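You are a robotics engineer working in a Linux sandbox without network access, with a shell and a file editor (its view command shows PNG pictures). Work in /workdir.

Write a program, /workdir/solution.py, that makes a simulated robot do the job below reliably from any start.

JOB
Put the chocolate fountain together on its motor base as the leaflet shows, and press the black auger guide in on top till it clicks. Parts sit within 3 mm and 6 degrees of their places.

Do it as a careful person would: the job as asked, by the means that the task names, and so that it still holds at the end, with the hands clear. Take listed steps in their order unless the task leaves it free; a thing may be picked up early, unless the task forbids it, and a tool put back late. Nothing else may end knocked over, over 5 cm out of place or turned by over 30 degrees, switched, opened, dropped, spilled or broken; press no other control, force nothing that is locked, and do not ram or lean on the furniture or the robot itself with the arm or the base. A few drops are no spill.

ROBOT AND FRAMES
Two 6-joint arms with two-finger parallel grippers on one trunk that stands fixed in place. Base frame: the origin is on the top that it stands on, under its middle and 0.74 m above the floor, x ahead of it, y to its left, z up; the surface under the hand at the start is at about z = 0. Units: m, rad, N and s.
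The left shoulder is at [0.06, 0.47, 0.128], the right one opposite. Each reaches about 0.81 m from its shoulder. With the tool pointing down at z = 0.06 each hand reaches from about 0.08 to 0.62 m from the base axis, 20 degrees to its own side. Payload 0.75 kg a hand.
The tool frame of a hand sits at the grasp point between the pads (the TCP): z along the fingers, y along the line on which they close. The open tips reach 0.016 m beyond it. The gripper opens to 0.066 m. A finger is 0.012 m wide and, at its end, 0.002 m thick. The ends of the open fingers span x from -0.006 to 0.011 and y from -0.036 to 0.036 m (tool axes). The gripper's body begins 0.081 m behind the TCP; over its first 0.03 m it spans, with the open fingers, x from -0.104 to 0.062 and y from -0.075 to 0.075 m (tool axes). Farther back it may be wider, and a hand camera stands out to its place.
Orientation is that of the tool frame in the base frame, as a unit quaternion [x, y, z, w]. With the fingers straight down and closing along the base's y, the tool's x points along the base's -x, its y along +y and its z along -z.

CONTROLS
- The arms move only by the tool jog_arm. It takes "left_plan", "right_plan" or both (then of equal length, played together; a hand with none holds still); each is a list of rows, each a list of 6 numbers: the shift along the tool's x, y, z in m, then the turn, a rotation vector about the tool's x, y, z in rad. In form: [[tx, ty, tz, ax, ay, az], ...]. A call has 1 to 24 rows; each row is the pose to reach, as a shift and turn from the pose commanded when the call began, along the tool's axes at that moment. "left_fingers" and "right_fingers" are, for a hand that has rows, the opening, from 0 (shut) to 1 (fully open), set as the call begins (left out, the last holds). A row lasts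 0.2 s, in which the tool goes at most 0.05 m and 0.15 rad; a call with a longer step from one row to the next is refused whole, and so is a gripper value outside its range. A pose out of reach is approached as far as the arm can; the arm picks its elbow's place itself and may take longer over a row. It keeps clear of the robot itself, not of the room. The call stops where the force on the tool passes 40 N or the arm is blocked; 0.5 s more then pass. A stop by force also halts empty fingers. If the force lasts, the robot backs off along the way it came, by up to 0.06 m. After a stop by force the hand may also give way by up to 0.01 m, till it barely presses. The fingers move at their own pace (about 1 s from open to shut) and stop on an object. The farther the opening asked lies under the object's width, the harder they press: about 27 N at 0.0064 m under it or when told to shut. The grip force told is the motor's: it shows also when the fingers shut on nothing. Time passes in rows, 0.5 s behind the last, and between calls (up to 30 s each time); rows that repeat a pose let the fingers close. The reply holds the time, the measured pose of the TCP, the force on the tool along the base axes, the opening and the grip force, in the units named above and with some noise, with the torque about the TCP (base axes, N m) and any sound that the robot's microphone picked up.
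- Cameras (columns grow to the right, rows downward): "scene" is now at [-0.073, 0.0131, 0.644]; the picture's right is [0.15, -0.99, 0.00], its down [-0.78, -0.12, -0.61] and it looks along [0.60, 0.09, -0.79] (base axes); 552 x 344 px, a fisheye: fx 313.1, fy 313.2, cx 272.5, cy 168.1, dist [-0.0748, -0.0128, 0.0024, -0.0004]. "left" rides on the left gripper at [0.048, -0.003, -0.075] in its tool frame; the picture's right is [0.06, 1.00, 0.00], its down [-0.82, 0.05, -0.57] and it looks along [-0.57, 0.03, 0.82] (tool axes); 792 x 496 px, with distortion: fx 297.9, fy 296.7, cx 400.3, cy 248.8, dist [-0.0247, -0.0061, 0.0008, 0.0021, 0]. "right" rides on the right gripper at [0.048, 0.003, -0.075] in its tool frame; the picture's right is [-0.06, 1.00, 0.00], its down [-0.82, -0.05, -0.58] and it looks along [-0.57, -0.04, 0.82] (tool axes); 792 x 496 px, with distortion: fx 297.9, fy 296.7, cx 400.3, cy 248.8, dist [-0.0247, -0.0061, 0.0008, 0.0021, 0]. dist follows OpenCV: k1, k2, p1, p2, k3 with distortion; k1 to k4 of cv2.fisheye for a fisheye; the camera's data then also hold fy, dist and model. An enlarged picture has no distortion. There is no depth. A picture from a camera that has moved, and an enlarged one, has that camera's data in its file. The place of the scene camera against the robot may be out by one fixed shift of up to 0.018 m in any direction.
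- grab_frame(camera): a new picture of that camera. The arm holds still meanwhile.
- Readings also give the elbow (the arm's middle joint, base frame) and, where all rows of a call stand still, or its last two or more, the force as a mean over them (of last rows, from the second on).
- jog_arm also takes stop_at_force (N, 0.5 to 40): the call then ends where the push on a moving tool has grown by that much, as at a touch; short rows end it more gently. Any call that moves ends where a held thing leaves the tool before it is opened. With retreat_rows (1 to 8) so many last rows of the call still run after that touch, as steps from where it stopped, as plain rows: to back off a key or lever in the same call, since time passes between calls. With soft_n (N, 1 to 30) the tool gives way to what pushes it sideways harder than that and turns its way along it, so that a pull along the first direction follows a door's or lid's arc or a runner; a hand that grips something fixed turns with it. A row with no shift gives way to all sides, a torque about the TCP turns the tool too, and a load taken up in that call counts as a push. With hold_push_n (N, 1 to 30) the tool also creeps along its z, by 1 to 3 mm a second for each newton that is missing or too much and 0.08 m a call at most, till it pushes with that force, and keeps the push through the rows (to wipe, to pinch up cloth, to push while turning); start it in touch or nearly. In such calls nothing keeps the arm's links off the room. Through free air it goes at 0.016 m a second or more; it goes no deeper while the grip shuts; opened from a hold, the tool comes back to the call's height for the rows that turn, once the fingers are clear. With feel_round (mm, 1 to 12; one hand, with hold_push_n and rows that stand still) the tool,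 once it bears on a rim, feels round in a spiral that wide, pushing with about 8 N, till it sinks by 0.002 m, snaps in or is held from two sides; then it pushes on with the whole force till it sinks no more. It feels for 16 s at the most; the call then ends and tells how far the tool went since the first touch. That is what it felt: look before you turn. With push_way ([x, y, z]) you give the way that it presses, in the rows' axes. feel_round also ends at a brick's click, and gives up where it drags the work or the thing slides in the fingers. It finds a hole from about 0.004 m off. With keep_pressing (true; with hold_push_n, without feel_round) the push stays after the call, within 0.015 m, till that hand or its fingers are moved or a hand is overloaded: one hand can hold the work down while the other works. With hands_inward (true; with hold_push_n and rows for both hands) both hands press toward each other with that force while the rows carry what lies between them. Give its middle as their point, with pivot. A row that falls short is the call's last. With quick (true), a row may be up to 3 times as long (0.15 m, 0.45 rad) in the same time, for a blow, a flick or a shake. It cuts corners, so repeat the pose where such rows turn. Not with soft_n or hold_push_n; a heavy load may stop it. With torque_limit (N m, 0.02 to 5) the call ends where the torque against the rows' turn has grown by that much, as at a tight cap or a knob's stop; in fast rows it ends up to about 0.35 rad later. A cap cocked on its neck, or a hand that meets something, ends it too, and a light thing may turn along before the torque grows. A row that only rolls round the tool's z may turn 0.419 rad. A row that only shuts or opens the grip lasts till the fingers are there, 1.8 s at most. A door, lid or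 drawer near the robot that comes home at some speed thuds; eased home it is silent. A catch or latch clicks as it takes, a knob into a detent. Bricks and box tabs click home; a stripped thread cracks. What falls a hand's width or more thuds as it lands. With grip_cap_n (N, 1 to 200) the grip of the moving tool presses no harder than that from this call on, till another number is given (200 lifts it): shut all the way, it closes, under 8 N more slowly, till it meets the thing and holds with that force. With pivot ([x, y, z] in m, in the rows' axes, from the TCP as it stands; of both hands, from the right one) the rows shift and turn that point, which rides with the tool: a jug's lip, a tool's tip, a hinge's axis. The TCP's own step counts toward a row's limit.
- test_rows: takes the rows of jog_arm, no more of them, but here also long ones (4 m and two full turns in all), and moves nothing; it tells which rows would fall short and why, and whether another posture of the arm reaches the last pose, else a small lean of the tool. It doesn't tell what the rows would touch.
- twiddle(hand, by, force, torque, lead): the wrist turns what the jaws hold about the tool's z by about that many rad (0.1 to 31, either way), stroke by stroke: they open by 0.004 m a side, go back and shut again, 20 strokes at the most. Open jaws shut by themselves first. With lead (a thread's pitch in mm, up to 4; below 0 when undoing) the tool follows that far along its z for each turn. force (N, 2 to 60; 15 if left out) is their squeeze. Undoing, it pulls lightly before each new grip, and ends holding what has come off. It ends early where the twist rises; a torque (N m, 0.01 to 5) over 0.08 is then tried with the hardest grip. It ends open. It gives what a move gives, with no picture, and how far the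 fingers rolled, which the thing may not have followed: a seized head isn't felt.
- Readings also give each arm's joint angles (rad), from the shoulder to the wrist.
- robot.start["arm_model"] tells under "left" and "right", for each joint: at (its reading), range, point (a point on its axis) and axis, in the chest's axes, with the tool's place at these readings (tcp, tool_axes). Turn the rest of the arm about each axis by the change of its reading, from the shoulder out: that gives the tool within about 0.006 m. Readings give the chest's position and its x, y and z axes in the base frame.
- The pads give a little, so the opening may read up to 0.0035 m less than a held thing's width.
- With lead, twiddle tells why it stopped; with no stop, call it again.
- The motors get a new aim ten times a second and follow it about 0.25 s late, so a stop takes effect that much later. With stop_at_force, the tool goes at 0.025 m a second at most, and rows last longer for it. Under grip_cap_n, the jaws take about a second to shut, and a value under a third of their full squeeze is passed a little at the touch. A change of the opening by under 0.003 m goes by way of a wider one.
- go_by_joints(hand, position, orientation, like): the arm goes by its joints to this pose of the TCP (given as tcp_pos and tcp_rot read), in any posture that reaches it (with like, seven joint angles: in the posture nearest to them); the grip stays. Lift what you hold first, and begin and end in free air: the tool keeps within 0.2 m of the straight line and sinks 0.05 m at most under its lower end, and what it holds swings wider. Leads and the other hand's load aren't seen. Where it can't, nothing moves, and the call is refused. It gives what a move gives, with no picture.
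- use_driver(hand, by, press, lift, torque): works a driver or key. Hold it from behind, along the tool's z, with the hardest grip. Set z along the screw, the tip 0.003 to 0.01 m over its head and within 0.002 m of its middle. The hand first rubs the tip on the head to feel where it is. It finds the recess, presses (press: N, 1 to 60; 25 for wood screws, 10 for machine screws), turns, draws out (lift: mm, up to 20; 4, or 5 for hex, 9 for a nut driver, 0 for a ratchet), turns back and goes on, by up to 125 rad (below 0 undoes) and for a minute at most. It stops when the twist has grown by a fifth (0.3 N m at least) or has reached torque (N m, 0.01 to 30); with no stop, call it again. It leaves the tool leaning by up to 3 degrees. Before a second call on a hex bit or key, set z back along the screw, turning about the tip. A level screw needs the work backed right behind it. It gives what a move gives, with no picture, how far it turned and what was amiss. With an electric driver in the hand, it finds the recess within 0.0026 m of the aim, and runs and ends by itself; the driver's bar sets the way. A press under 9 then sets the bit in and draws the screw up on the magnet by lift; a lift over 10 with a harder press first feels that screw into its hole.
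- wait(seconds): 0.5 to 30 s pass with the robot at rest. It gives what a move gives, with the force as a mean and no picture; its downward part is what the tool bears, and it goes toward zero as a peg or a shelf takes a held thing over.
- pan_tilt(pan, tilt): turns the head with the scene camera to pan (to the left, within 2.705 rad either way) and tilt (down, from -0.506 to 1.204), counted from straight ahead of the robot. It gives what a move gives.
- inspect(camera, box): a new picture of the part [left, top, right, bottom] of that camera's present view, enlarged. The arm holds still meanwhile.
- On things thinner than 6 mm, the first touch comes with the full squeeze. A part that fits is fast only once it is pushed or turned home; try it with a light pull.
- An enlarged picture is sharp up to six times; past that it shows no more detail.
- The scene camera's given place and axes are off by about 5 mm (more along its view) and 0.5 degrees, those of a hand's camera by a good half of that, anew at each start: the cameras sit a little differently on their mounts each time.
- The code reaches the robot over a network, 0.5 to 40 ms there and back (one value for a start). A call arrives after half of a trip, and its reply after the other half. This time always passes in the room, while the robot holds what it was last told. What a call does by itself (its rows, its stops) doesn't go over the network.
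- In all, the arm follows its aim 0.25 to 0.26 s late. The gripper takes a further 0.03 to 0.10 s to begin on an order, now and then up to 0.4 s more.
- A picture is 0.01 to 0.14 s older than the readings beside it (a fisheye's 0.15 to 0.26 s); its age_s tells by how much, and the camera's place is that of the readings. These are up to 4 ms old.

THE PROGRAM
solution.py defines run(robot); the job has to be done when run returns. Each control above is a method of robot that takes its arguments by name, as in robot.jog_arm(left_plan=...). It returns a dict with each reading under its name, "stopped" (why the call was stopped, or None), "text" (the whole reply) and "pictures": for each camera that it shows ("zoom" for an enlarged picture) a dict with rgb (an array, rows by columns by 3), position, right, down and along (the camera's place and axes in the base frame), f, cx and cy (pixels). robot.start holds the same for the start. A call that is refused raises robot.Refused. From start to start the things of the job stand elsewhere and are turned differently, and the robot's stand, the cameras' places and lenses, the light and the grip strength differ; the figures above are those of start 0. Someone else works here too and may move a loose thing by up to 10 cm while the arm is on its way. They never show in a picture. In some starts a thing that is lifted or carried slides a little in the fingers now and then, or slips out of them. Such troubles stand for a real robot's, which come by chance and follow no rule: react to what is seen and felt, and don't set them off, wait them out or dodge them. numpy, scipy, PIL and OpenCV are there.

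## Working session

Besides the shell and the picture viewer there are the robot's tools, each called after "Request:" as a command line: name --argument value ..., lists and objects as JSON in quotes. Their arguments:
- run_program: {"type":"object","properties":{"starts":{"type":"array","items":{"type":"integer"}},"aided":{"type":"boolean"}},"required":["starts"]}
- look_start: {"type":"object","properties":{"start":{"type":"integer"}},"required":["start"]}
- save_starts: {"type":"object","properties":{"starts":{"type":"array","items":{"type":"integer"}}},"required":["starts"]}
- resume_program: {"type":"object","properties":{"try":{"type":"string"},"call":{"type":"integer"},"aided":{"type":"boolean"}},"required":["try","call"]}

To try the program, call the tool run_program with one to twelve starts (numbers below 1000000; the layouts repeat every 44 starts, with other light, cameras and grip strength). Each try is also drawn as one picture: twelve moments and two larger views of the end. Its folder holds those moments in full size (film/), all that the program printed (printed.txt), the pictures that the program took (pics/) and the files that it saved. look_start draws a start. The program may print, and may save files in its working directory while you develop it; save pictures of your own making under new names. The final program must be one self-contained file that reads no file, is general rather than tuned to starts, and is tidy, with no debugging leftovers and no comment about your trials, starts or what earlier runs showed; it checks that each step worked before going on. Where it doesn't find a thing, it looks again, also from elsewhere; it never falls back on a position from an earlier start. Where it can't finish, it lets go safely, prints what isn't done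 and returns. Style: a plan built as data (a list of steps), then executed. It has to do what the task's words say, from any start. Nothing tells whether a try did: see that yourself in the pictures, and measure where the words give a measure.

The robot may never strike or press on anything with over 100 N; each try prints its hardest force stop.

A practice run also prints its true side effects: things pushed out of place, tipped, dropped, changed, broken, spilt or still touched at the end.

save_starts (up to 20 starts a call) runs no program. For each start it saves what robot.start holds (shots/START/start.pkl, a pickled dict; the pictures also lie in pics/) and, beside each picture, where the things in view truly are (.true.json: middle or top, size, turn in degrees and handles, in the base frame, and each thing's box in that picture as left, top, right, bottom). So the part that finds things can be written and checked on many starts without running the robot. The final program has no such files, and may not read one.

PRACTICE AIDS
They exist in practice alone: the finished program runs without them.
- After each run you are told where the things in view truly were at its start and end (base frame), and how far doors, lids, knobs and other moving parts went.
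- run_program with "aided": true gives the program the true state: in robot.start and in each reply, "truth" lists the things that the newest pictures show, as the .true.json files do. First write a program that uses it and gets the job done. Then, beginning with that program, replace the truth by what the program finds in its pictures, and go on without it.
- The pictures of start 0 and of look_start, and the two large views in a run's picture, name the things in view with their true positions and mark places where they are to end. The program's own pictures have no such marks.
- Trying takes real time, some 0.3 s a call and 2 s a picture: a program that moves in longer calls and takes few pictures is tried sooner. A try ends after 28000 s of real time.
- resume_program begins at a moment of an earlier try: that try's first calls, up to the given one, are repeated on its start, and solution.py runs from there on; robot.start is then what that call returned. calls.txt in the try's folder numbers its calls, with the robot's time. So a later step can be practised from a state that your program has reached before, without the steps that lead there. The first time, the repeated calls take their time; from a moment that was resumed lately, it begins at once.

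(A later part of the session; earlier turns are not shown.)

Request:
run_program --starts '[30,31,32,33,35,36,37,38,39,40]' --aided true

```text
start 30: the program ran to its end; ended at 1143 s after 651 calls; force stops 0; side effects: none; picture: runs/074_start30/film.png
truly, at the start (base frame, m): fountain motor base middle [0.343, 0.015, 0.046], turned -87.0 degrees; fountain basin middle [0.396, 0.267, 0.021], turned -85.0 degrees; auger middle [0.216, 0.318, 0.083], turned -85.0 degrees; fountain column middle [0.098, -0.09, 0.074], turned 69.0 degrees; large tier middle [0.386, -0.305, 0.017], turned -169.0 degrees; medium tier middle [0.44, -0.115, 0.017], turned -90.0 degrees; small tier middle [0.177, -0.301, 0.017], turned -146.0 degrees; crown middle [0.268, -0.15, 0.011], turned 131.0 degrees; auger guide middle [0.475, 0.101, 0.017], turned -58.0 degrees; auger stand middle [0.216, 0.318, 0.015], turned -85.0 degrees; leaflet middle [0.619, 0.01, 0.133], turned -90.0 degrees; purple tea tin middle [0.345, -0.44, 0.03], turned -65.0 degrees
truly, at the end (base frame, m): fountain motor base middle [0.343, 0.015, 0.046], turned -87.0 degrees; fountain basin middle [0.344, 0.015, 0.083], turned -119.0 degrees; auger middle [0.344, 0.014, 0.145], turned -56.0 degrees; fountain column middle [0.344, 0.015, 0.14], turned 101.0 degrees; large tier middle [0.344, 0.015, 0.124], turned -133.0 degrees; medium tier middle [0.344, 0.015, 0.15], turned -90.0 degrees; small tier middle [0.35, 0.046, 0.194], turned 138.0 degrees; crown middle [0.268, -0.15, 0.011], turned 131.0 degrees; auger guide middle [0.475, 0.101, 0.017], turned -58.0 degrees; purple tea tin middle [0.345, -0.44, 0.03], turned -65.0 degrees; green tea tin middle [0.435, -0.44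, 0.03], turned -92.0 degrees; auger stand middle [0.214, 0.319, 0.015], turned -85.0 degrees; red tea tin middle [0.345, -0.525, 0.03], turned -74.0 degrees; yellow tea tin middle [0.435, -0.525, 0.03], turned -101.0 degrees; tea scoop middle [0.245, -0.53, 0.009], turned -90.0 degrees; blue tea tin middle [0.345, -0.61, 0.03], turned -83.0 degrees
Trouble: the right arm didn't get there: stopped in row 15 (right hand): the held thing left the tool; the commanded pose is now the measured one.
Trouble: the small tier has slipped out.
Trouble: the small tier isn't to be seen.
Trouble: the left hand's camera doesn't see the tower.
Trouble: the left hand's camera doesn't see the tower.

start 31: the program ran to its end; ended at 1192 s after 558 calls; force stops 0; side effects: none; picture: runs/074_start31/film.png
truly, at the start (base frame, m): fountain motor base middle [0.287, 0.101, 0.046], turned 158.0 degrees; fountain basin middle [0.305, 0.31, 0.021], turned -90.0 degrees; auger middle [0.098, 0.343, 0.083], turned -117.0 degrees; fountain column middle [0.058, 0.095, 0.074], turned -55.0 degrees; large tier middle [0.294, -0.227, 0.017], turned -92.0 degrees; medium tier middle [0.335, -0.078, 0.017], turned -90.0 degrees; small tier middle [0.005, -0.273, 0.017], turned -152.0 degrees; crown middle [0.132, -0.114, 0.011], turned 33.0 degrees; auger guide middle [0.044, -0.079, 0.017], turned 138.0 degrees; leaflet middle [0.519, 0.06, 0.133], turned -90.0 degrees; green tea tin middle [0.335, -0.39, 0.03], turned -92.0 degrees; purple tea tin middle [0.245, -0.39, 0.03], turned -65.0 degrees; auger stand middle [0.098, 0.343, 0.015], turned -117.0 degrees; yellow tea tin middle [0.335, -0.475, 0.03], turned -101.0 degrees; red tea tin middle [0.245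, -0.475, 0.03], turned -74.0 degrees
truly, at the end (base frame, m): fountain motor base middle [0.287, 0.101, 0.046], turned 158.0 degrees; fountain basin middle [0.287, 0.101, 0.083], turned -132.0 degrees; fountain column middle [0.287, 0.102, 0.14], turned -26.0 degrees; large tier middle [0.292, 0.015, 0.123], turned 89.0 degrees; medium tier middle [0.335, -0.078, 0.017], turned -90.0 degrees; small tier middle [0.005, -0.273, 0.017], turned -152.0 degrees; crown middle [0.132, -0.114, 0.011], turned 33.0 degrees; auger guide middle [0.044, -0.079, 0.017], turned 138.0 degrees; green tea tin middle [0.335, -0.39, 0.03], turned -92.0 degrees; purple tea tin middle [0.245, -0.39, 0.03], turned -65.0 degrees; yellow tea tin middle [0.335, -0.475, 0.03], turned -101.0 degrees; red tea tin middle [0.245, -0.475, 0.03], turned -74.0 degrees; auger stand middle [0.098, 0.343, 0.015], turned -117.0 degrees; black tea tin middle [0.335, -0.56, 0.03], turned -110.0 degrees; blue tea tin middle [0.245, -0.56, 0.03], turned -83.0 degrees; tea scoop middle [0.145, -0.48, 0.009], turned -90.0 degrees
Trouble: the basin isn't where it was.
Trouble: the basin has slipped out.
Trouble: the large tier has slipped out.
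Trouble: the large tier isn't to be seen.
Trouble: the large tier isn't where it was.
Trouble: the large tier isn't to be seen.

start 32: the program ran to its end; ended at 656 s after 556 calls; force stops 0; side effects: none; picture: runs/074_start32/film.png
truly, at the start (base frame, m): fountain motor base middle [0.299, -0.011, 0.046], turned -83.0 degrees; fountain basin middle [0.388, 0.252, 0.021], turned -178.0 degrees; auger middle [0.152, 0.274, 0.083], turned -91.0 degrees; fountain column middle [0.192, 0.183, 0.074], turned 72.0 degrees; large tier middle [0.412, -0.29, 0.017], turned -91.0 degrees; medium tier middle [0.44, -0.115, 0.017], turned -90.0 degrees; small tier middle [0.26, -0.231, 0.017], turned -94.0 degrees; crown middle [0.144, -0.05, 0.011], turned -172.0 degrees; auger guide middle [0.163, -0.134, 0.017], turned 41.0 degrees; purple tea tin middle [0.345, -0.44, 0.03], turned -65.0 degrees; green tea tin middle [0.435, -0.44, 0.03], turned -92.0 degrees; auger stand middle [0.152, 0.274, 0.015], turned -91.0 degrees; red tea tin middle [0.345, -0.525, 0.03], turned -74.0 degrees; leaflet middle [0.619, 0.01, 0.133], turned -90.0 degrees; yellow tea tin middle [0.435, -0.525, 0.03], turned -101.0 degrees; tea scoop middle [0.245, -0.53, 0.009], turned -90.0 degrees
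truly, at the end (base frame, m): fountain motor base middle [0.299, -0.011, 0.046], turned -83.0 degrees; fountain basin middle [0.299, -0.012, 0.083], turned 150.0 degrees; auger middle [0.299, -0.011, 0.145], turned -44.0 degrees; fountain column middle [0.299, -0.012, 0.14], turned 55.0 degrees; large tier middle [0.299, -0.011, 0.124], turned -60.0 degrees; medium tier middle [0.299, -0.012, 0.15], turned -104.0 degrees; small tier middle [0.299, -0.012, 0.176], turned -107.0 degrees; crown middle [0.3, -0.011, 0.211], turned -99.0 degrees; auger guide middle [0.299, -0.012, 0.223], turned 114.0 degrees; purple tea tin middle [0.345, -0.44, 0.03], turned -65.0 degrees; green tea tin middle [0.435, -0.44, 0.03], turned -92.0 degrees; red tea tin middle [0.345, -0.525, 0.03], turned -74.0 degrees; auger stand middle [0.151, 0.275, 0.015], turned -91.0 degrees; yellow tea tin middle [0.435, -0.525, 0.03], turned -101.0 degrees; tea scoop middle [0.245, -0.53, 0.009], turned -90.0 degrees; blue tea tin middle [0.345, -0.61, 0.03], turned -83.0 degrees
Trouble: the auger guide has slipped out.
Done: all parts sit in their places, and the auger guide has clicked.

start 33: the program ran to its end; ended at 715 s after 577 calls; force stops 0; side effects: none; picture: runs/074_start33/film.png
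truly, at the start (base frame, m): fountain motor base middle [0.176, 0.098, 0.046], turned 175.0 degrees; fountain basin middle [0.39, 0.39, 0.021], turned -90.0 degrees; auger middle [0.199, 0.383, 0.083], turned -60.0 degrees; fountain column middle [0.124, 0.23, 0.074], turned 167.0 degrees; large tier middle [0.41, -0.128, 0.017], turned -94.0 degrees; medium tier middle [0.435, 0.039, 0.017], turned -95.0 degrees; small tier middle [0.195, -0.172, 0.017], turned 52.0 degrees; crown middle [0.319, 0.144, 0.011], turned -168.0 degrees; auger guide middle [0.293, 0.018, 0.017], turned -155.0 degrees; purple tea tin middle [0.345, -0.29, 0.03], turned -65.0 degrees; auger stand middle [0.199, 0.383, 0.015], turned -60.0 degrees; green tea tin middle [0.435, -0.29, 0.03], turned -92.0 degrees; leaflet middle [0.619, 0.16, 0.133], turned -90.0 degrees; red tea tin middle [0.345, -0.375, 0.03], turned -74.0 degrees; tea scoop middle [0.245, -0.38, 0.009], turned -90.0 degrees; yellow tea tin middle [0.435, -0.375, 0.03], turned -101.0 degrees
truly, at the end (base frame, m): fountain motor base middle [0.176, 0.098, 0.046], turned 175.0 degrees; fountain basin middle [0.177, 0.099, 0.083], turned -134.0 degrees; auger middle [0.176, 0.099, 0.145], turned 146.0 degrees; fountain column middle [0.177, 0.099, 0.14], turned -56.0 degrees; large tier middle [0.177, 0.1, 0.124], turned -74.0 degrees; medium tier middle [0.177, 0.099, 0.15], turned -105.0 degrees; small tier middle [0.177, 0.099, 0.176], turned -145.0 degrees; crown middle [0.177, 0.1, 0.211], turned 165.0 degrees; auger guide middle [0.177, 0.099, 0.223], turned -165.0 degrees; red tea tin middle [0.345, -0.375, 0.03], turned -74.0 degrees; purple tea tin middle [0.345, -0.29, 0.03], turned -65.0 degrees; auger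 stand middle [0.198, 0.383, 0.015], turned -60.0 degrees; tea scoop middle [0.245, -0.38, 0.009], turned -90.0 degrees; blue tea tin middle [0.345, -0.46, 0.03], turned -83.0 degrees; yellow tea tin middle [0.435, -0.375, 0.03], turned -101.0 degrees; green tea tin middle [0.435, -0.29, 0.03], turned -92.0 degrees
Trouble: the auger has slipped out.
Trouble: the small tier isn't where it was.
Done: all parts sit in their places, and the auger guide has clicked.

start 35: the program ran to its end; ended at 585 s after 511 calls; force stops 0; side effects: none; picture: runs/074_start35/film.png
truly, at the start (base frame, m): fountain motor base middle [0.227, 0.196, 0.046], turned -21.0 degrees; fountain basin middle [0.431, 0.477, 0.021], turned -168.0 degrees; auger middle [0.156, 0.348, 0.083], turned -91.0 degrees; fountain column middle [0.12, 0.045, 0.074], turned 34.0 degrees; large tier middle [0.472, -0.2, 0.017], turned -102.0 degrees; medium tier middle [0.428, 0.025, 0.017], turned -87.0 degrees; small tier middle [0.143, -0.264, 0.017], turned -67.0 degrees; crown middle [0.165, -0.149, 0.011], turned 154.0 degrees; auger guide middle [0.361, 0.225, 0.017], turned 107.0 degrees; leaflet middle [0.619, 0.11, 0.133], turned -90.0 degrees; purple tea tin middle [0.345, -0.34, 0.03], turned -65.0 degrees; green tea tin middle [0.435, -0.34, 0.03], turned -92.0 degrees; auger stand middle [0.156, 0.348, 0.015], turned -91.0 degrees; red tea tin middle [0.345, -0.425, 0.03], turned -74.0 degrees; yellow tea tin middle [0.435, -0.425, 0.03], turned -101.0 degrees; tea scoop middle [0.245, -0.43, 0.009], turned -90.0 degrees
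truly, at the end (base frame, m): fountain motor base middle [0.227, 0.196, 0.046], turned -21.0 degrees; fountain basin middle [0.227, 0.196, 0.083], turned 131.0 degrees; auger middle [0.227, 0.196, 0.145], turned -129.0 degrees; fountain column middle [0.227, 0.195, 0.14], turned 5.0 degrees; large tier middle [0.227, 0.195, 0.124], turned 156.0 degrees; medium tier middle [0.228, 0.195, 0.15], turned -131.0 degrees; small tier middle [0.227, 0.195, 0.176], turned -123.0 degrees; crown middle [0.227, 0.196, 0.211], turned 104.0 degrees; auger guide middle [0.227, 0.195, 0.223], turned 111.0 degrees; purple tea tin middle [0.345, -0.34, 0.03], turned -65.0 degrees; red tea tin middle [0.345, -0.425, 0.03], turned -74.0 degrees; auger stand middle [0.156, 0.348, 0.015], turned -91.0 degrees; green tea tin middle [0.435, -0.34, 0.03], turned -92.0 degrees; tea scoop middle [0.245, -0.43, 0.009], turned -90.0 degrees; yellow tea tin middle [0.435, -0.425, 0.03], turned -101.0 degrees; blue tea tin middle [0.345, -0.51, 0.03], turned -83.0 degrees
Trouble: the medium tier has slipped out.
Done: all parts sit in their places, and the auger guide has clicked.

start 36: the program ran to its end; ended at 626 s after 503 calls; force stops 0; side effects: none; picture: runs/074_start36/film.png
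truly, at the start (base frame, m): fountain motor base middle [0.403, 0.074, 0.046], turned -38.0 degrees; fountain basin middle [0.389, 0.305, 0.021], turned 5.0 degrees; auger middle [0.225, 0.239, 0.083], turned -95.0 degrees; fountain column middle [0.118, 0.194, 0.074], turned 105.0 degrees; large tier middle [0.377, -0.302, 0.017], turned 81.0 degrees; medium tier middle [0.421, -0.115, 0.017], turned -103.0 degrees; small tier middle [0.139, -0.277, 0.017], turned 73.0 degrees; crown middle [0.137, -0.015, 0.011], turned 7.0 degrees; auger guide middle [0.242, 0.153, 0.017], turned -65.0 degrees; auger stand middle [0.225, 0.239, 0.015], turned -95.0 degrees; leaflet middle [0.619, 0.01, 0.133], turned -90.0 degrees; purple tea tin middle [0.345, -0.44, 0.03], turned -65.0 degrees; green tea tin middle [0.435, -0.44, 0.03], turned -92.0 degrees; red tea tin middle [0.345, -0.525, 0.03], turned -74.0 degrees
truly, at the end (base frame, m): fountain motor base middle [0.403, 0.074, 0.046], turned -38.0 degrees; fountain basin middle [0.403, 0.074, 0.083], turned -41.0 degrees; auger middle [0.403, 0.074, 0.145], turned -114.0 degrees; fountain column middle [0.404, 0.075, 0.14], turned -135.0 degrees; large tier middle [0.404, 0.074, 0.124], turned -172.0 degrees; medium tier middle [0.403, 0.074, 0.15], turned -129.0 degrees; small tier middle [0.404, 0.074, 0.176], turned -42.0 degrees; crown middle [0.403, 0.075, 0.211], turned 43.0 degrees; auger guide middle [0.404, 0.075, 0.223], turned -61.0 degrees; purple tea tin middle [0.345, -0.44, 0.03], turned -65.0 degrees; green tea tin middle [0.435, -0.44, 0.03], turned -92.0 degrees; auger stand middle [0.229, 0.234, 0.015], turned -95.0 degrees; red tea tin middle [0.345, -0.525, 0.03], turned -74.0 degrees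; yellow tea tin middle [0.435, -0.525, 0.03], turned -101.0 degrees; tea scoop middle [0.245, -0.53, 0.009], turned -90.0 degrees; blue tea tin middle [0.345, -0.61, 0.03], turned -83.0 degrees
Trouble: the large tier has slipped out.
Done: all parts sit in their places, and the auger guide has clicked.

start 37: the program ran to its end; ended at 976 s after 736 calls; force stops 0; side effects: none; picture: runs/074_start37/film.png
truly, at the start (base frame, m): fountain motor base middle [0.383, 0.048, 0.046], turned 169.0 degrees; fountain basin middle [0.394, 0.257, 0.021], turned -92.0 degrees; auger middle [0.148, 0.275, 0.083], turned -110.0 degrees; fountain column middle [0.187, 0.171, 0.074], turned 33.0 degrees; large tier middle [0.466, -0.31, 0.017], turned -98.0 degrees; medium tier middle [0.42, -0.141, 0.017], turned -102.0 degrees; small tier middle [0.158, -0.039, 0.017], turned 24.0 degrees; crown middle [0.18, -0.21, 0.011], turned -143.0 degrees; auger guide middle [0.234, -0.313, 0.017], turned 155.0 degrees; purple tea tin middle [0.345, -0.44, 0.03], turned -65.0 degrees; green tea tin middle [0.435, -0.44, 0.03], turned -92.0 degrees; leaflet middle [0.619, 0.01, 0.133], turned -90.0 degrees; auger stand middle [0.148, 0.275, 0.015], turned -110.0 degrees; red tea tin middle [0.345, -0.525, 0.03], turned -74.0 degrees; yellow tea tin middle [0.435, -0.525, 0.03], turned -101.0 degrees; tea scoop middle [0.245, -0.53, 0.009], turned -90.0 degrees
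truly, at the end (base frame, m): fountain motor base middle [0.384, 0.048, 0.046], turned 169.0 degrees; fountain basin middle [0.384, 0.048, 0.083], turned -109.0 degrees; fountain column middle [0.384, 0.049, 0.14], turned 108.0 degrees; large tier middle [0.384, 0.048, 0.124], turned -1.0 degrees; medium tier middle [0.384, 0.049, 0.15], turned -55.0 degrees; small tier middle [0.384, 0.049, 0.176], turned 35.0 degrees; crown middle [0.384, 0.049, 0.211], turned -102.0 degrees; auger guide middle [0.384, 0.049, 0.223], turned 129.0 degrees; purple tea tin middle [0.345, -0.44, 0.03], turned -65.0 degrees; green tea tin middle [0.435, -0.44, 0.03], turned -92.0 degrees; red tea tin middle [0.345, -0.525, 0.03], turned -74.0 degrees; yellow tea tin middle [0.435, -0.525, 0.03], turned -101.0 degrees; auger stand middle [0.147, 0.276, 0.015], turned -110.0 degrees; tea scoop middle [0.245, -0.53, 0.009], turned -90.0 degrees; blue tea tin middle [0.345, -0.61, 0.03], turned -83.0 degrees; black tea tin middle [0.435, -0.61, 0.03], turned -110.0 degrees
Trouble: the auger has slipped out.
Trouble: the left arm didn't get there: stopped in row 8 (left hand): the held thing left the tool; the commanded pose is now the measured one.
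Trouble: the left arm didn't get there: stopped in row 7 (left hand): the held thing left the tool; the commanded pose is now the measured one.
Trouble: the left arm didn't get there: stopped in row 8 (left hand): the held thing left the tool; the commanded pose is now the measured one.
Done: all parts sit in their places, and the auger guide has clicked.

start 38: the program ran to its end; ended at 1024 s after 645 calls; force stops 0; side effects: none; picture: runs/074_start38/film.png
truly, at the start (base frame, m): fountain motor base middle [0.308, 0.023, 0.046], turned -99.0 degrees; fountain basin middle [0.392, 0.259, 0.021], turned -94.0 degrees; auger middle [0.149, 0.282, 0.083], turned -122.0 degrees; fountain column middle [0.076, 0.125, 0.074], turned 64.0 degrees; large tier middle [0.46, -0.29, 0.017], turned -100.0 degrees; medium tier middle [0.411, -0.125, 0.017], turned -81.0 degrees; small tier middle [0.103, -0.268, 0.017], turned 172.0 degrees; crown middle [0.212, -0.185, 0.011], turned 51.0 degrees; auger guide middle [0.106, -0.021, 0.017], turned 134.0 degrees; leaflet middle [0.617, 0.027, 0.133], turned -90.0 degrees; auger stand middle [0.149, 0.282, 0.015], turned -122.0 degrees; purple tea tin middle [0.345, -0.44, 0.03], turned -65.0 degrees; green tea tin middle [0.435, -0.44, 0.03], turned -92.0 degrees; red tea tin middle [0.345, -0.525, 0.03], turned -74.0 degrees; tea scoop middle [0.245, -0.53, 0.009], turned -90.0 degrees; yellow tea tin middle [0.435, -0.525, 0.03], turned -101.0 degrees
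truly, at the end (base frame, m): fountain motor base middle [0.308, 0.023, 0.046], turned -99.0 degrees; fountain basin middle [0.309, 0.023, 0.083], turned -120.0 degrees; fountain column middle [0.309, 0.024, 0.14], turned 37.0 degrees; large tier middle [0.31, 0.024, 0.124], turned -55.0 degrees; medium tier middle [0.31, 0.024, 0.15], turned -67.0 degrees; small tier middle [0.31, 0.024, 0.176], turned -161.0 degrees; crown middle [0.325, 0.023, 0.215], turned 64.0 degrees; auger guide middle [0.106, -0.021, 0.017], turned 134.0 degrees; purple tea tin middle [0.345, -0.44, 0.03], turned -65.0 degrees; green tea tin middle [0.435, -0.44, 0.03], turned -92.0 degrees; red tea tin middle [0.345, -0.525, 0.03], turned -74.0 degrees; auger stand middle [0.147, 0.282, 0.015], turned -122.0 degrees; tea scoop middle [0.245, -0.53, 0.009], turned -90.0 degrees; yellow tea tin middle [0.435, -0.525, 0.03], turned -101.0 degrees; blue tea tin middle [0.345, -0.61, 0.03], turned -83.0 degrees; black tea tin middle [0.435, -0.61, 0.03], turned -110.0 degrees
Trouble: the left arm didn't get there: stopped in row 8 (left hand): the held thing left the tool; the commanded pose is now the measured one.
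Trouble: the crown has slipped out.
Trouble: the crown is out of reach.
Trouble: the crown isn't where it was.
Trouble: the crown isn't to be seen.

start 39: the program ran to its end; ended at 578 s after 313 calls; force stops 0; side effects: none; picture: runs/074_start39/film.png
truly, at the start (base frame, m): fountain motor base middle [0.321, 0.027, 0.046], turned -90.0 degrees; fountain basin middle [0.389, 0.304, 0.021], turned -86.0 degrees; auger middle [0.219, 0.173, 0.083], turned -101.0 degrees; fountain column middle [0.162, -0.059, 0.074], turned 136.0 degrees; large tier middle [0.47, -0.309, 0.017], turned -96.0 degrees; medium tier middle [0.404, -0.132, 0.017], turned -95.0 degrees; small tier middle [0.14, -0.252, 0.017], turned 178.0 degrees; crown middle [0.247, -0.258, 0.011], turned -151.0 degrees; auger guide middle [0.263, -0.143, 0.017], turned 166.0 degrees; auger stand middle [0.219, 0.173, 0.015], turned -101.0 degrees; leaflet middle [0.619, 0.01, 0.133], turned -90.0 degrees; purple tea tin middle [0.345, -0.44, 0.03], turned -65.0 degrees; green tea tin middle [0.435, -0.44, 0.03], turned -92.0 degrees; red tea tin middle [0.345, -0.525, 0.03], turned -74.0 degrees; yellow tea tin middle [0.435, -0.525, 0.03], turned -101.0 degrees; tea scoop middle [0.245, -0.53, 0.009], turned -90.0 degrees
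truly, at the end (base frame, m): fountain motor base middle [0.321, 0.027, 0.046], turned -90.0 degrees; fountain basin middle [0.32, 0.027, 0.083], turned -118.0 degrees; auger middle [0.321, 0.027, 0.145], turned -117.0 degrees; fountain column middle [0.343, 0.11, 0.128], turned 159.0 degrees; large tier middle [0.47, -0.309, 0.017], turned -96.0 degrees; medium tier middle [0.404, -0.132, 0.017], turned -95.0 degrees; small tier middle [0.14, -0.252, 0.017], turned 178.0 degrees; crown middle [0.247, -0.258, 0.011], turned -151.0 degrees; auger guide middle [0.263, -0.143, 0.017], turned 166.0 degrees; purple tea tin middle [0.345, -0.44, 0.03], turned -65.0 degrees; green tea tin middle [0.435, -0.44, 0.03], turned -92.0 degrees; red tea tin middle [0.345, -0.525, 0.03], turned -74.0 degrees; yellow tea tin middle [0.435, -0.525, 0.03], turned -101.0 degrees; tea scoop middle [0.245, -0.53, 0.009], turned -90.0 degrees; auger stand middle [0.217, 0.172, 0.015], turned -101.0 degrees; blue tea tin middle [0.345, -0.61, 0.03], turned -83.0 degrees
Trouble: the column has slipped out.
Trouble: the column isn't where it was.
Trouble: the column is out of reach.
Trouble: the column is out of reach.

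start 40: the program ran to its end; ended at 73 s after 70 calls; force stops 0; side effects: none; picture: runs/074_start40/film.png
truly, at the start (base frame, m): fountain motor base middle [0.352, 0.14, 0.046], turned -66.0 degrees; fountain basin middle [0.381, 0.364, 0.021], turned -92.0 degrees; auger middle [0.152, 0.379, 0.083], turned -112.0 degrees; fountain column middle [0.172, 0.16, 0.074], turned -43.0 degrees; large tier middle [0.379, -0.193, 0.017], turned -95.0 degrees; medium tier middle [0.442, -0.032, 0.017], turned -94.0 degrees; small tier middle [0.157, -0.161, 0.017], turned -81.0 degrees; crown middle [0.088, 0.063, 0.011], turned 166.0 degrees; auger guide middle [0.317, -0.024, 0.017], turned -62.0 degrees; black tea tin middle [0.435, -0.51, 0.03], turned -110.0 degrees; yellow tea tin middle [0.435, -0.425, 0.03], turned -101.0 degrees; blue tea tin middle [0.345, -0.51, 0.03], turned -83.0 degrees; red tea tin middle [0.345, -0.425, 0.03], turned -74.0 degrees; green tea tin middle [0.435, -0.34, 0.03], turned -92.0 degrees; purple tea tin middle [0.345, -0.34, 0.03], turned -65.0 degrees; tea scoop middle [0.245, -0.43, 0.009], turned -90.0 degrees
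truly, at the end (base frame, m): fountain motor base middle [0.352, 0.14, 0.046], turned -66.0 degrees; fountain basin middle [0.281, 0.051, 0.053], turned -171.0 degrees; auger middle [0.152, 0.379, 0.083], turned -112.0 degrees; fountain column middle [0.166, 0.16, 0.074], turned -48.0 degrees; large tier middle [0.379, -0.193, 0.017], turned -95.0 degrees; medium tier middle [0.442, -0.032, 0.017], turned -94.0 degrees; small tier middle [0.157, -0.161, 0.017], turned -81.0 degrees; crown middle [0.088, 0.063, 0.011], turned 166.0 degrees; auger guide middle [0.325, -0.053, 0.017], turned -48.0 degrees; purple tea tin middle [0.345, -0.34, 0.03], turned -65.0 degrees; red tea tin middle [0.345, -0.425, 0.03], turned -74.0 degrees; green tea tin middle [0.435, -0.34, 0.03], turned -92.0 degrees; yellow tea tin middle [0.435, -0.425, 0.03], turned -101.0 degrees; auger stand middle [0.152, 0.379, 0.015], turned -112.0 degrees; tea scoop middle [0.245, -0.43, 0.009], turned -90.0 degrees; blue tea tin middle [0.345, -0.51, 0.03], turned -83.0 degrees
Trouble: the basin has slipped out.
Trouble: the tower doesn't show.
Trouble: the tower doesn't show.
Trouble: the tower doesn't show.
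```

```bash
cd /workdir; for s in 30 31 38 39 40; do echo == $s; grep "astray .* \(True\|False\)\|DROP\|TEXT" runs/074_start$s/dbg.txt | cut -c1-150 | head -5; done; grep follow_tower runs/074_start40/dbg.txt | tail -2; grep train_on runs/074_start30/dbg.txt | tail -3; ./sum.py 074 | grep "^074" | grep -o " 0\.[0-3][0-9] " | sort | uniq -c
```

```text
== 30
c339 TEXT heard: thud
c447 MOVED DROP ('small tier', 'above', 0, 12) [0 12 65 -117 48]
c466 MOVED astray small tier left False 0.29 n214 0.31 n123 0.30 n76 [281 3 78] 44 true [0.35, 0.046, 0.194] 54 15s
c476 MOVED astray small tier right False 0.38 n130 0.48 n98 0.27 n55 [283 16 91] 39 true [0.35, 0.046, 0.194] 54 18s
c555 MOVED astray small tier left False 0.42 n131 0.48 n93 0.33 n46 [283 2 91] 40 true [0.35, 0.046, 0.194] 54 14s
== 31
c92 MOVED DROP ('basin', 'lined', 0, 0) [-0 0 33 -7 5]
c277 MOVED DROP ('large tier', 'above', 0, -25) [-0 -23 151 -26 -17]
c298 MOVED astray large tier left False 0.38 n169 0.38 n72 0.31 n76 [283 98 70] 9 true [0.292, 0.015, 0.123] 132 13s
c308 MOVED astray large tier right False 0.26 n443 0.44 n197 0.16 n214 [265 93 88] 8 true [0.292, 0.015, 0.123] 132 13s
c391 MOVED astray large tier left False 0.39 n210 0.45 n88 0.35 n141 [282 106 63] 16 true [0.292, 0.015, 0.123] 132 20s
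== 38
c498 MOVED DROP ('crown', 'lined', 4, 0) [5 1 18 13 4]
c516 MOVED astray crown left False 0.28 n230 0.50 n93 0.13 n119 [287 26 153] 30 true [0.325, 0.023, 0.215] 48 22s
c526 MOVED astray crown right True 0.64 n53 0.63 n22 0.50 n24 [250 20 -1] 57 true [0.325, 0.023, 0.215] 48 18s
== 39
c178 MOVED DROP ('column', 'above', 0, 45) [9 42 177 -7 -5]
c179 TEXT heard: thud
c200 MOVED astray column left False 0.29 n1358 0.45 n736 0.08 n618 [434 -96 151] 45 true [0.342, 0.111, 0.128] 59 25s
c210 MOVED astray column right False 0.29 n1345 0.47 n742 0.07 n589 [432 -87 153] 48 true [0.342, 0.111, 0.128] 59 23s
c279 TEXT the left forearm leant on something, up to 5 N
== 40
c53 MOVED DROP ('basin', 'above', -12, 0) [-13 -6 61 -5 -8]
c69 #39 follow_tower Stack score 0.35 n193 moved [-0.1 -0.5 -0.0 -0.8 -0.3]
c70 #40 follow_tower Stack score 0.22 n196 moved [-85.3 -83.7 -0.0 -0.4 -0.3]
c641 #250 train_on_tower Stack score 0.53 n729 moved [1.3 1.5 1.0 3.7 -5.9]
c650 #256 train_on_tower Stack score 0.54 n642 moved [0.1 -0.8 0.8 -2.4 2.8]
c651 #257 train_on_tower Stack score 0.37 n514 moved [0.8 -1.6 0.0 -5.5 -2.1]
      8  0.00 
      1  0.08 
      1  0.10 
      1  0.29 
```

```bash
cd /workdir; ls; ls dev; cat build.sh; wc -l dev/*.py
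```

```text
__pycache__
build.sh
dev
exp.py
last.sh
mont.py
pics
rng.py
rs.sh
runs
shots
solution.py
start0
sum.py
v
allposes.pkl
arm.py
arm0.py
astray.py
astray2.py
bundle.py
cell.py
data.py
drop.py
drop2.py
e1.py
e2.py
e3.py
e4.py
ed.py
exp_lib.py
f3.py
f3.txt
feas.py
feas2.py
feas3.py
feas_new.txt
feas_old.txt
fits8.pkl
fuse.py
fuse2.py
head.py
hook.py
job.py
lib.py
link.py
meas0.py
meas1.py
mover.py
old10
old11
old5
old6
old7
old8
old9
paths.pkl
plan.py
poses.pkl
room.py
shapes.py
st.py
t1.py
t11.py
t2.py
t24.py
t25.py
t26.py
t27.py
t28.py
t29.py
t3.py
t30.py
t31.py
t32.py
t4.py
t5.py
t6.py
t7.py
t8.py
tools.py
tune.py
vis.py
vis_old.py
x_gbj.py
x_k.py
x_paths.py
x_post.py
x_post2.py
x_rep.py
x_why.py
#!/bin/bash
# ./build.sh final | ./build.sh ['RESUME="..."; STOP="..."']
cd /workdir/dev; cat head.py vis.py shapes.py link.py arm.py room.py cell.py plan.py job.py > ../solution.py
if [ "$1" != final ]; then echo -e "\nRESUME = STOP = None; KEEP = True; MOST = 9\n$1" >> ../solution.py; cat hook.py >> ../solution.py; [ -n "$2" ] && cat $2 >> ../solution.py; fi; python3 -m py_compile ../solution.py
   236 dev/arm.py
    81 dev/arm0.py
    14 dev/astray.py
    33 dev/astray2.py
    44 dev/bundle.py
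   306 dev/cell.py
    14 dev/data.py
    28 dev/drop.py
    15 dev/drop2.py
    31 dev/e1.py
    26 dev/e2.py
    83 dev/e3.py
    67 dev/e4.py
     4 dev/ed.py
    35 dev/exp_lib.py
     3 dev/f3.py
    28 dev/feas.py
    25 dev/feas2.py
    30 dev/feas3.py
    42 dev/fuse.py
    27 dev/fuse2.py
    42 dev/head.py
   144 dev/hook.py
   446 dev/job.py
     3 dev/lib.py
    91 dev/link.py
    35 dev/meas0.py
    18 dev/meas1.py
    15 dev/mover.py
   177 dev/plan.py
   116 dev/room.py
    48 dev/shapes.py
     7 dev/st.py
    36 dev/t1.py
    24 dev/t11.py
    12 dev/t2.py
    10 dev/t24.py
    13 dev/t25.py
    34 dev/t26.py
    23 dev/t27.py
    13 dev/t28.py
    12 dev/t29.py
    10 dev/t3.py
     6 dev/t30.py
     6 dev/t31.py
    20 dev/t32.py
    23 dev/t4.py
    16 dev/t5.py
    13 dev/t6.py
     6 dev/t7.py
    15 dev/t8.py
    17 dev/tools.py
    26 dev/tune.py
   465 dev/vis.py
   230 dev/vis_old.py
    41 dev/x_gbj.py
    24 dev/x_k.py
    15 dev/x_paths.py
    25 dev/x_post.py
    10 dev/x_post2.py
    20 dev/x_rep.py
     8 dev/x_why.py
  3487 total
051 unaided (dev/old9) 30-41: 11/12; 34 failed: small tier moved to (-0.008,-0.125), fingers don't get round it
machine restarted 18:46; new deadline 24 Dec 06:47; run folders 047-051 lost
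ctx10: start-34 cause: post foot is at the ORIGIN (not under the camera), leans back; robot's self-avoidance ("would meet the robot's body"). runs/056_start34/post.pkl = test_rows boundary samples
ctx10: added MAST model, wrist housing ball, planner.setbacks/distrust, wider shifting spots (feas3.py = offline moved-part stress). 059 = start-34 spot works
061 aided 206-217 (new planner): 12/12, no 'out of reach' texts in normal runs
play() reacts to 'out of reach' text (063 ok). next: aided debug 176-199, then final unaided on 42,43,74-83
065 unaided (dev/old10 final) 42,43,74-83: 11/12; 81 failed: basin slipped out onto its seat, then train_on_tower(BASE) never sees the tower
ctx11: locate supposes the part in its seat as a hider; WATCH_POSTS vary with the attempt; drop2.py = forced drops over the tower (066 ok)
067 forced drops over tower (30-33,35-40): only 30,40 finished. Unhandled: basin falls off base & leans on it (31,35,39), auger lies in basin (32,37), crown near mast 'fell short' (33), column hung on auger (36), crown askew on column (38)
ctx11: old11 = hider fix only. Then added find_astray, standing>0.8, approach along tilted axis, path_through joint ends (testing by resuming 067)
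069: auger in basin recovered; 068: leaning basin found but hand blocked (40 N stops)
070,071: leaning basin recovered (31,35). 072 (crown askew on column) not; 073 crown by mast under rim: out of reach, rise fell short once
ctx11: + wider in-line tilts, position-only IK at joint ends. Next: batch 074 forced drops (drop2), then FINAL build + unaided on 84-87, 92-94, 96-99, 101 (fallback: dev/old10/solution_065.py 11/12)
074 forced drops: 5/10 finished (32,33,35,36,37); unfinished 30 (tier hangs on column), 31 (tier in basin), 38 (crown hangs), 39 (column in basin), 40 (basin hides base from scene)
```

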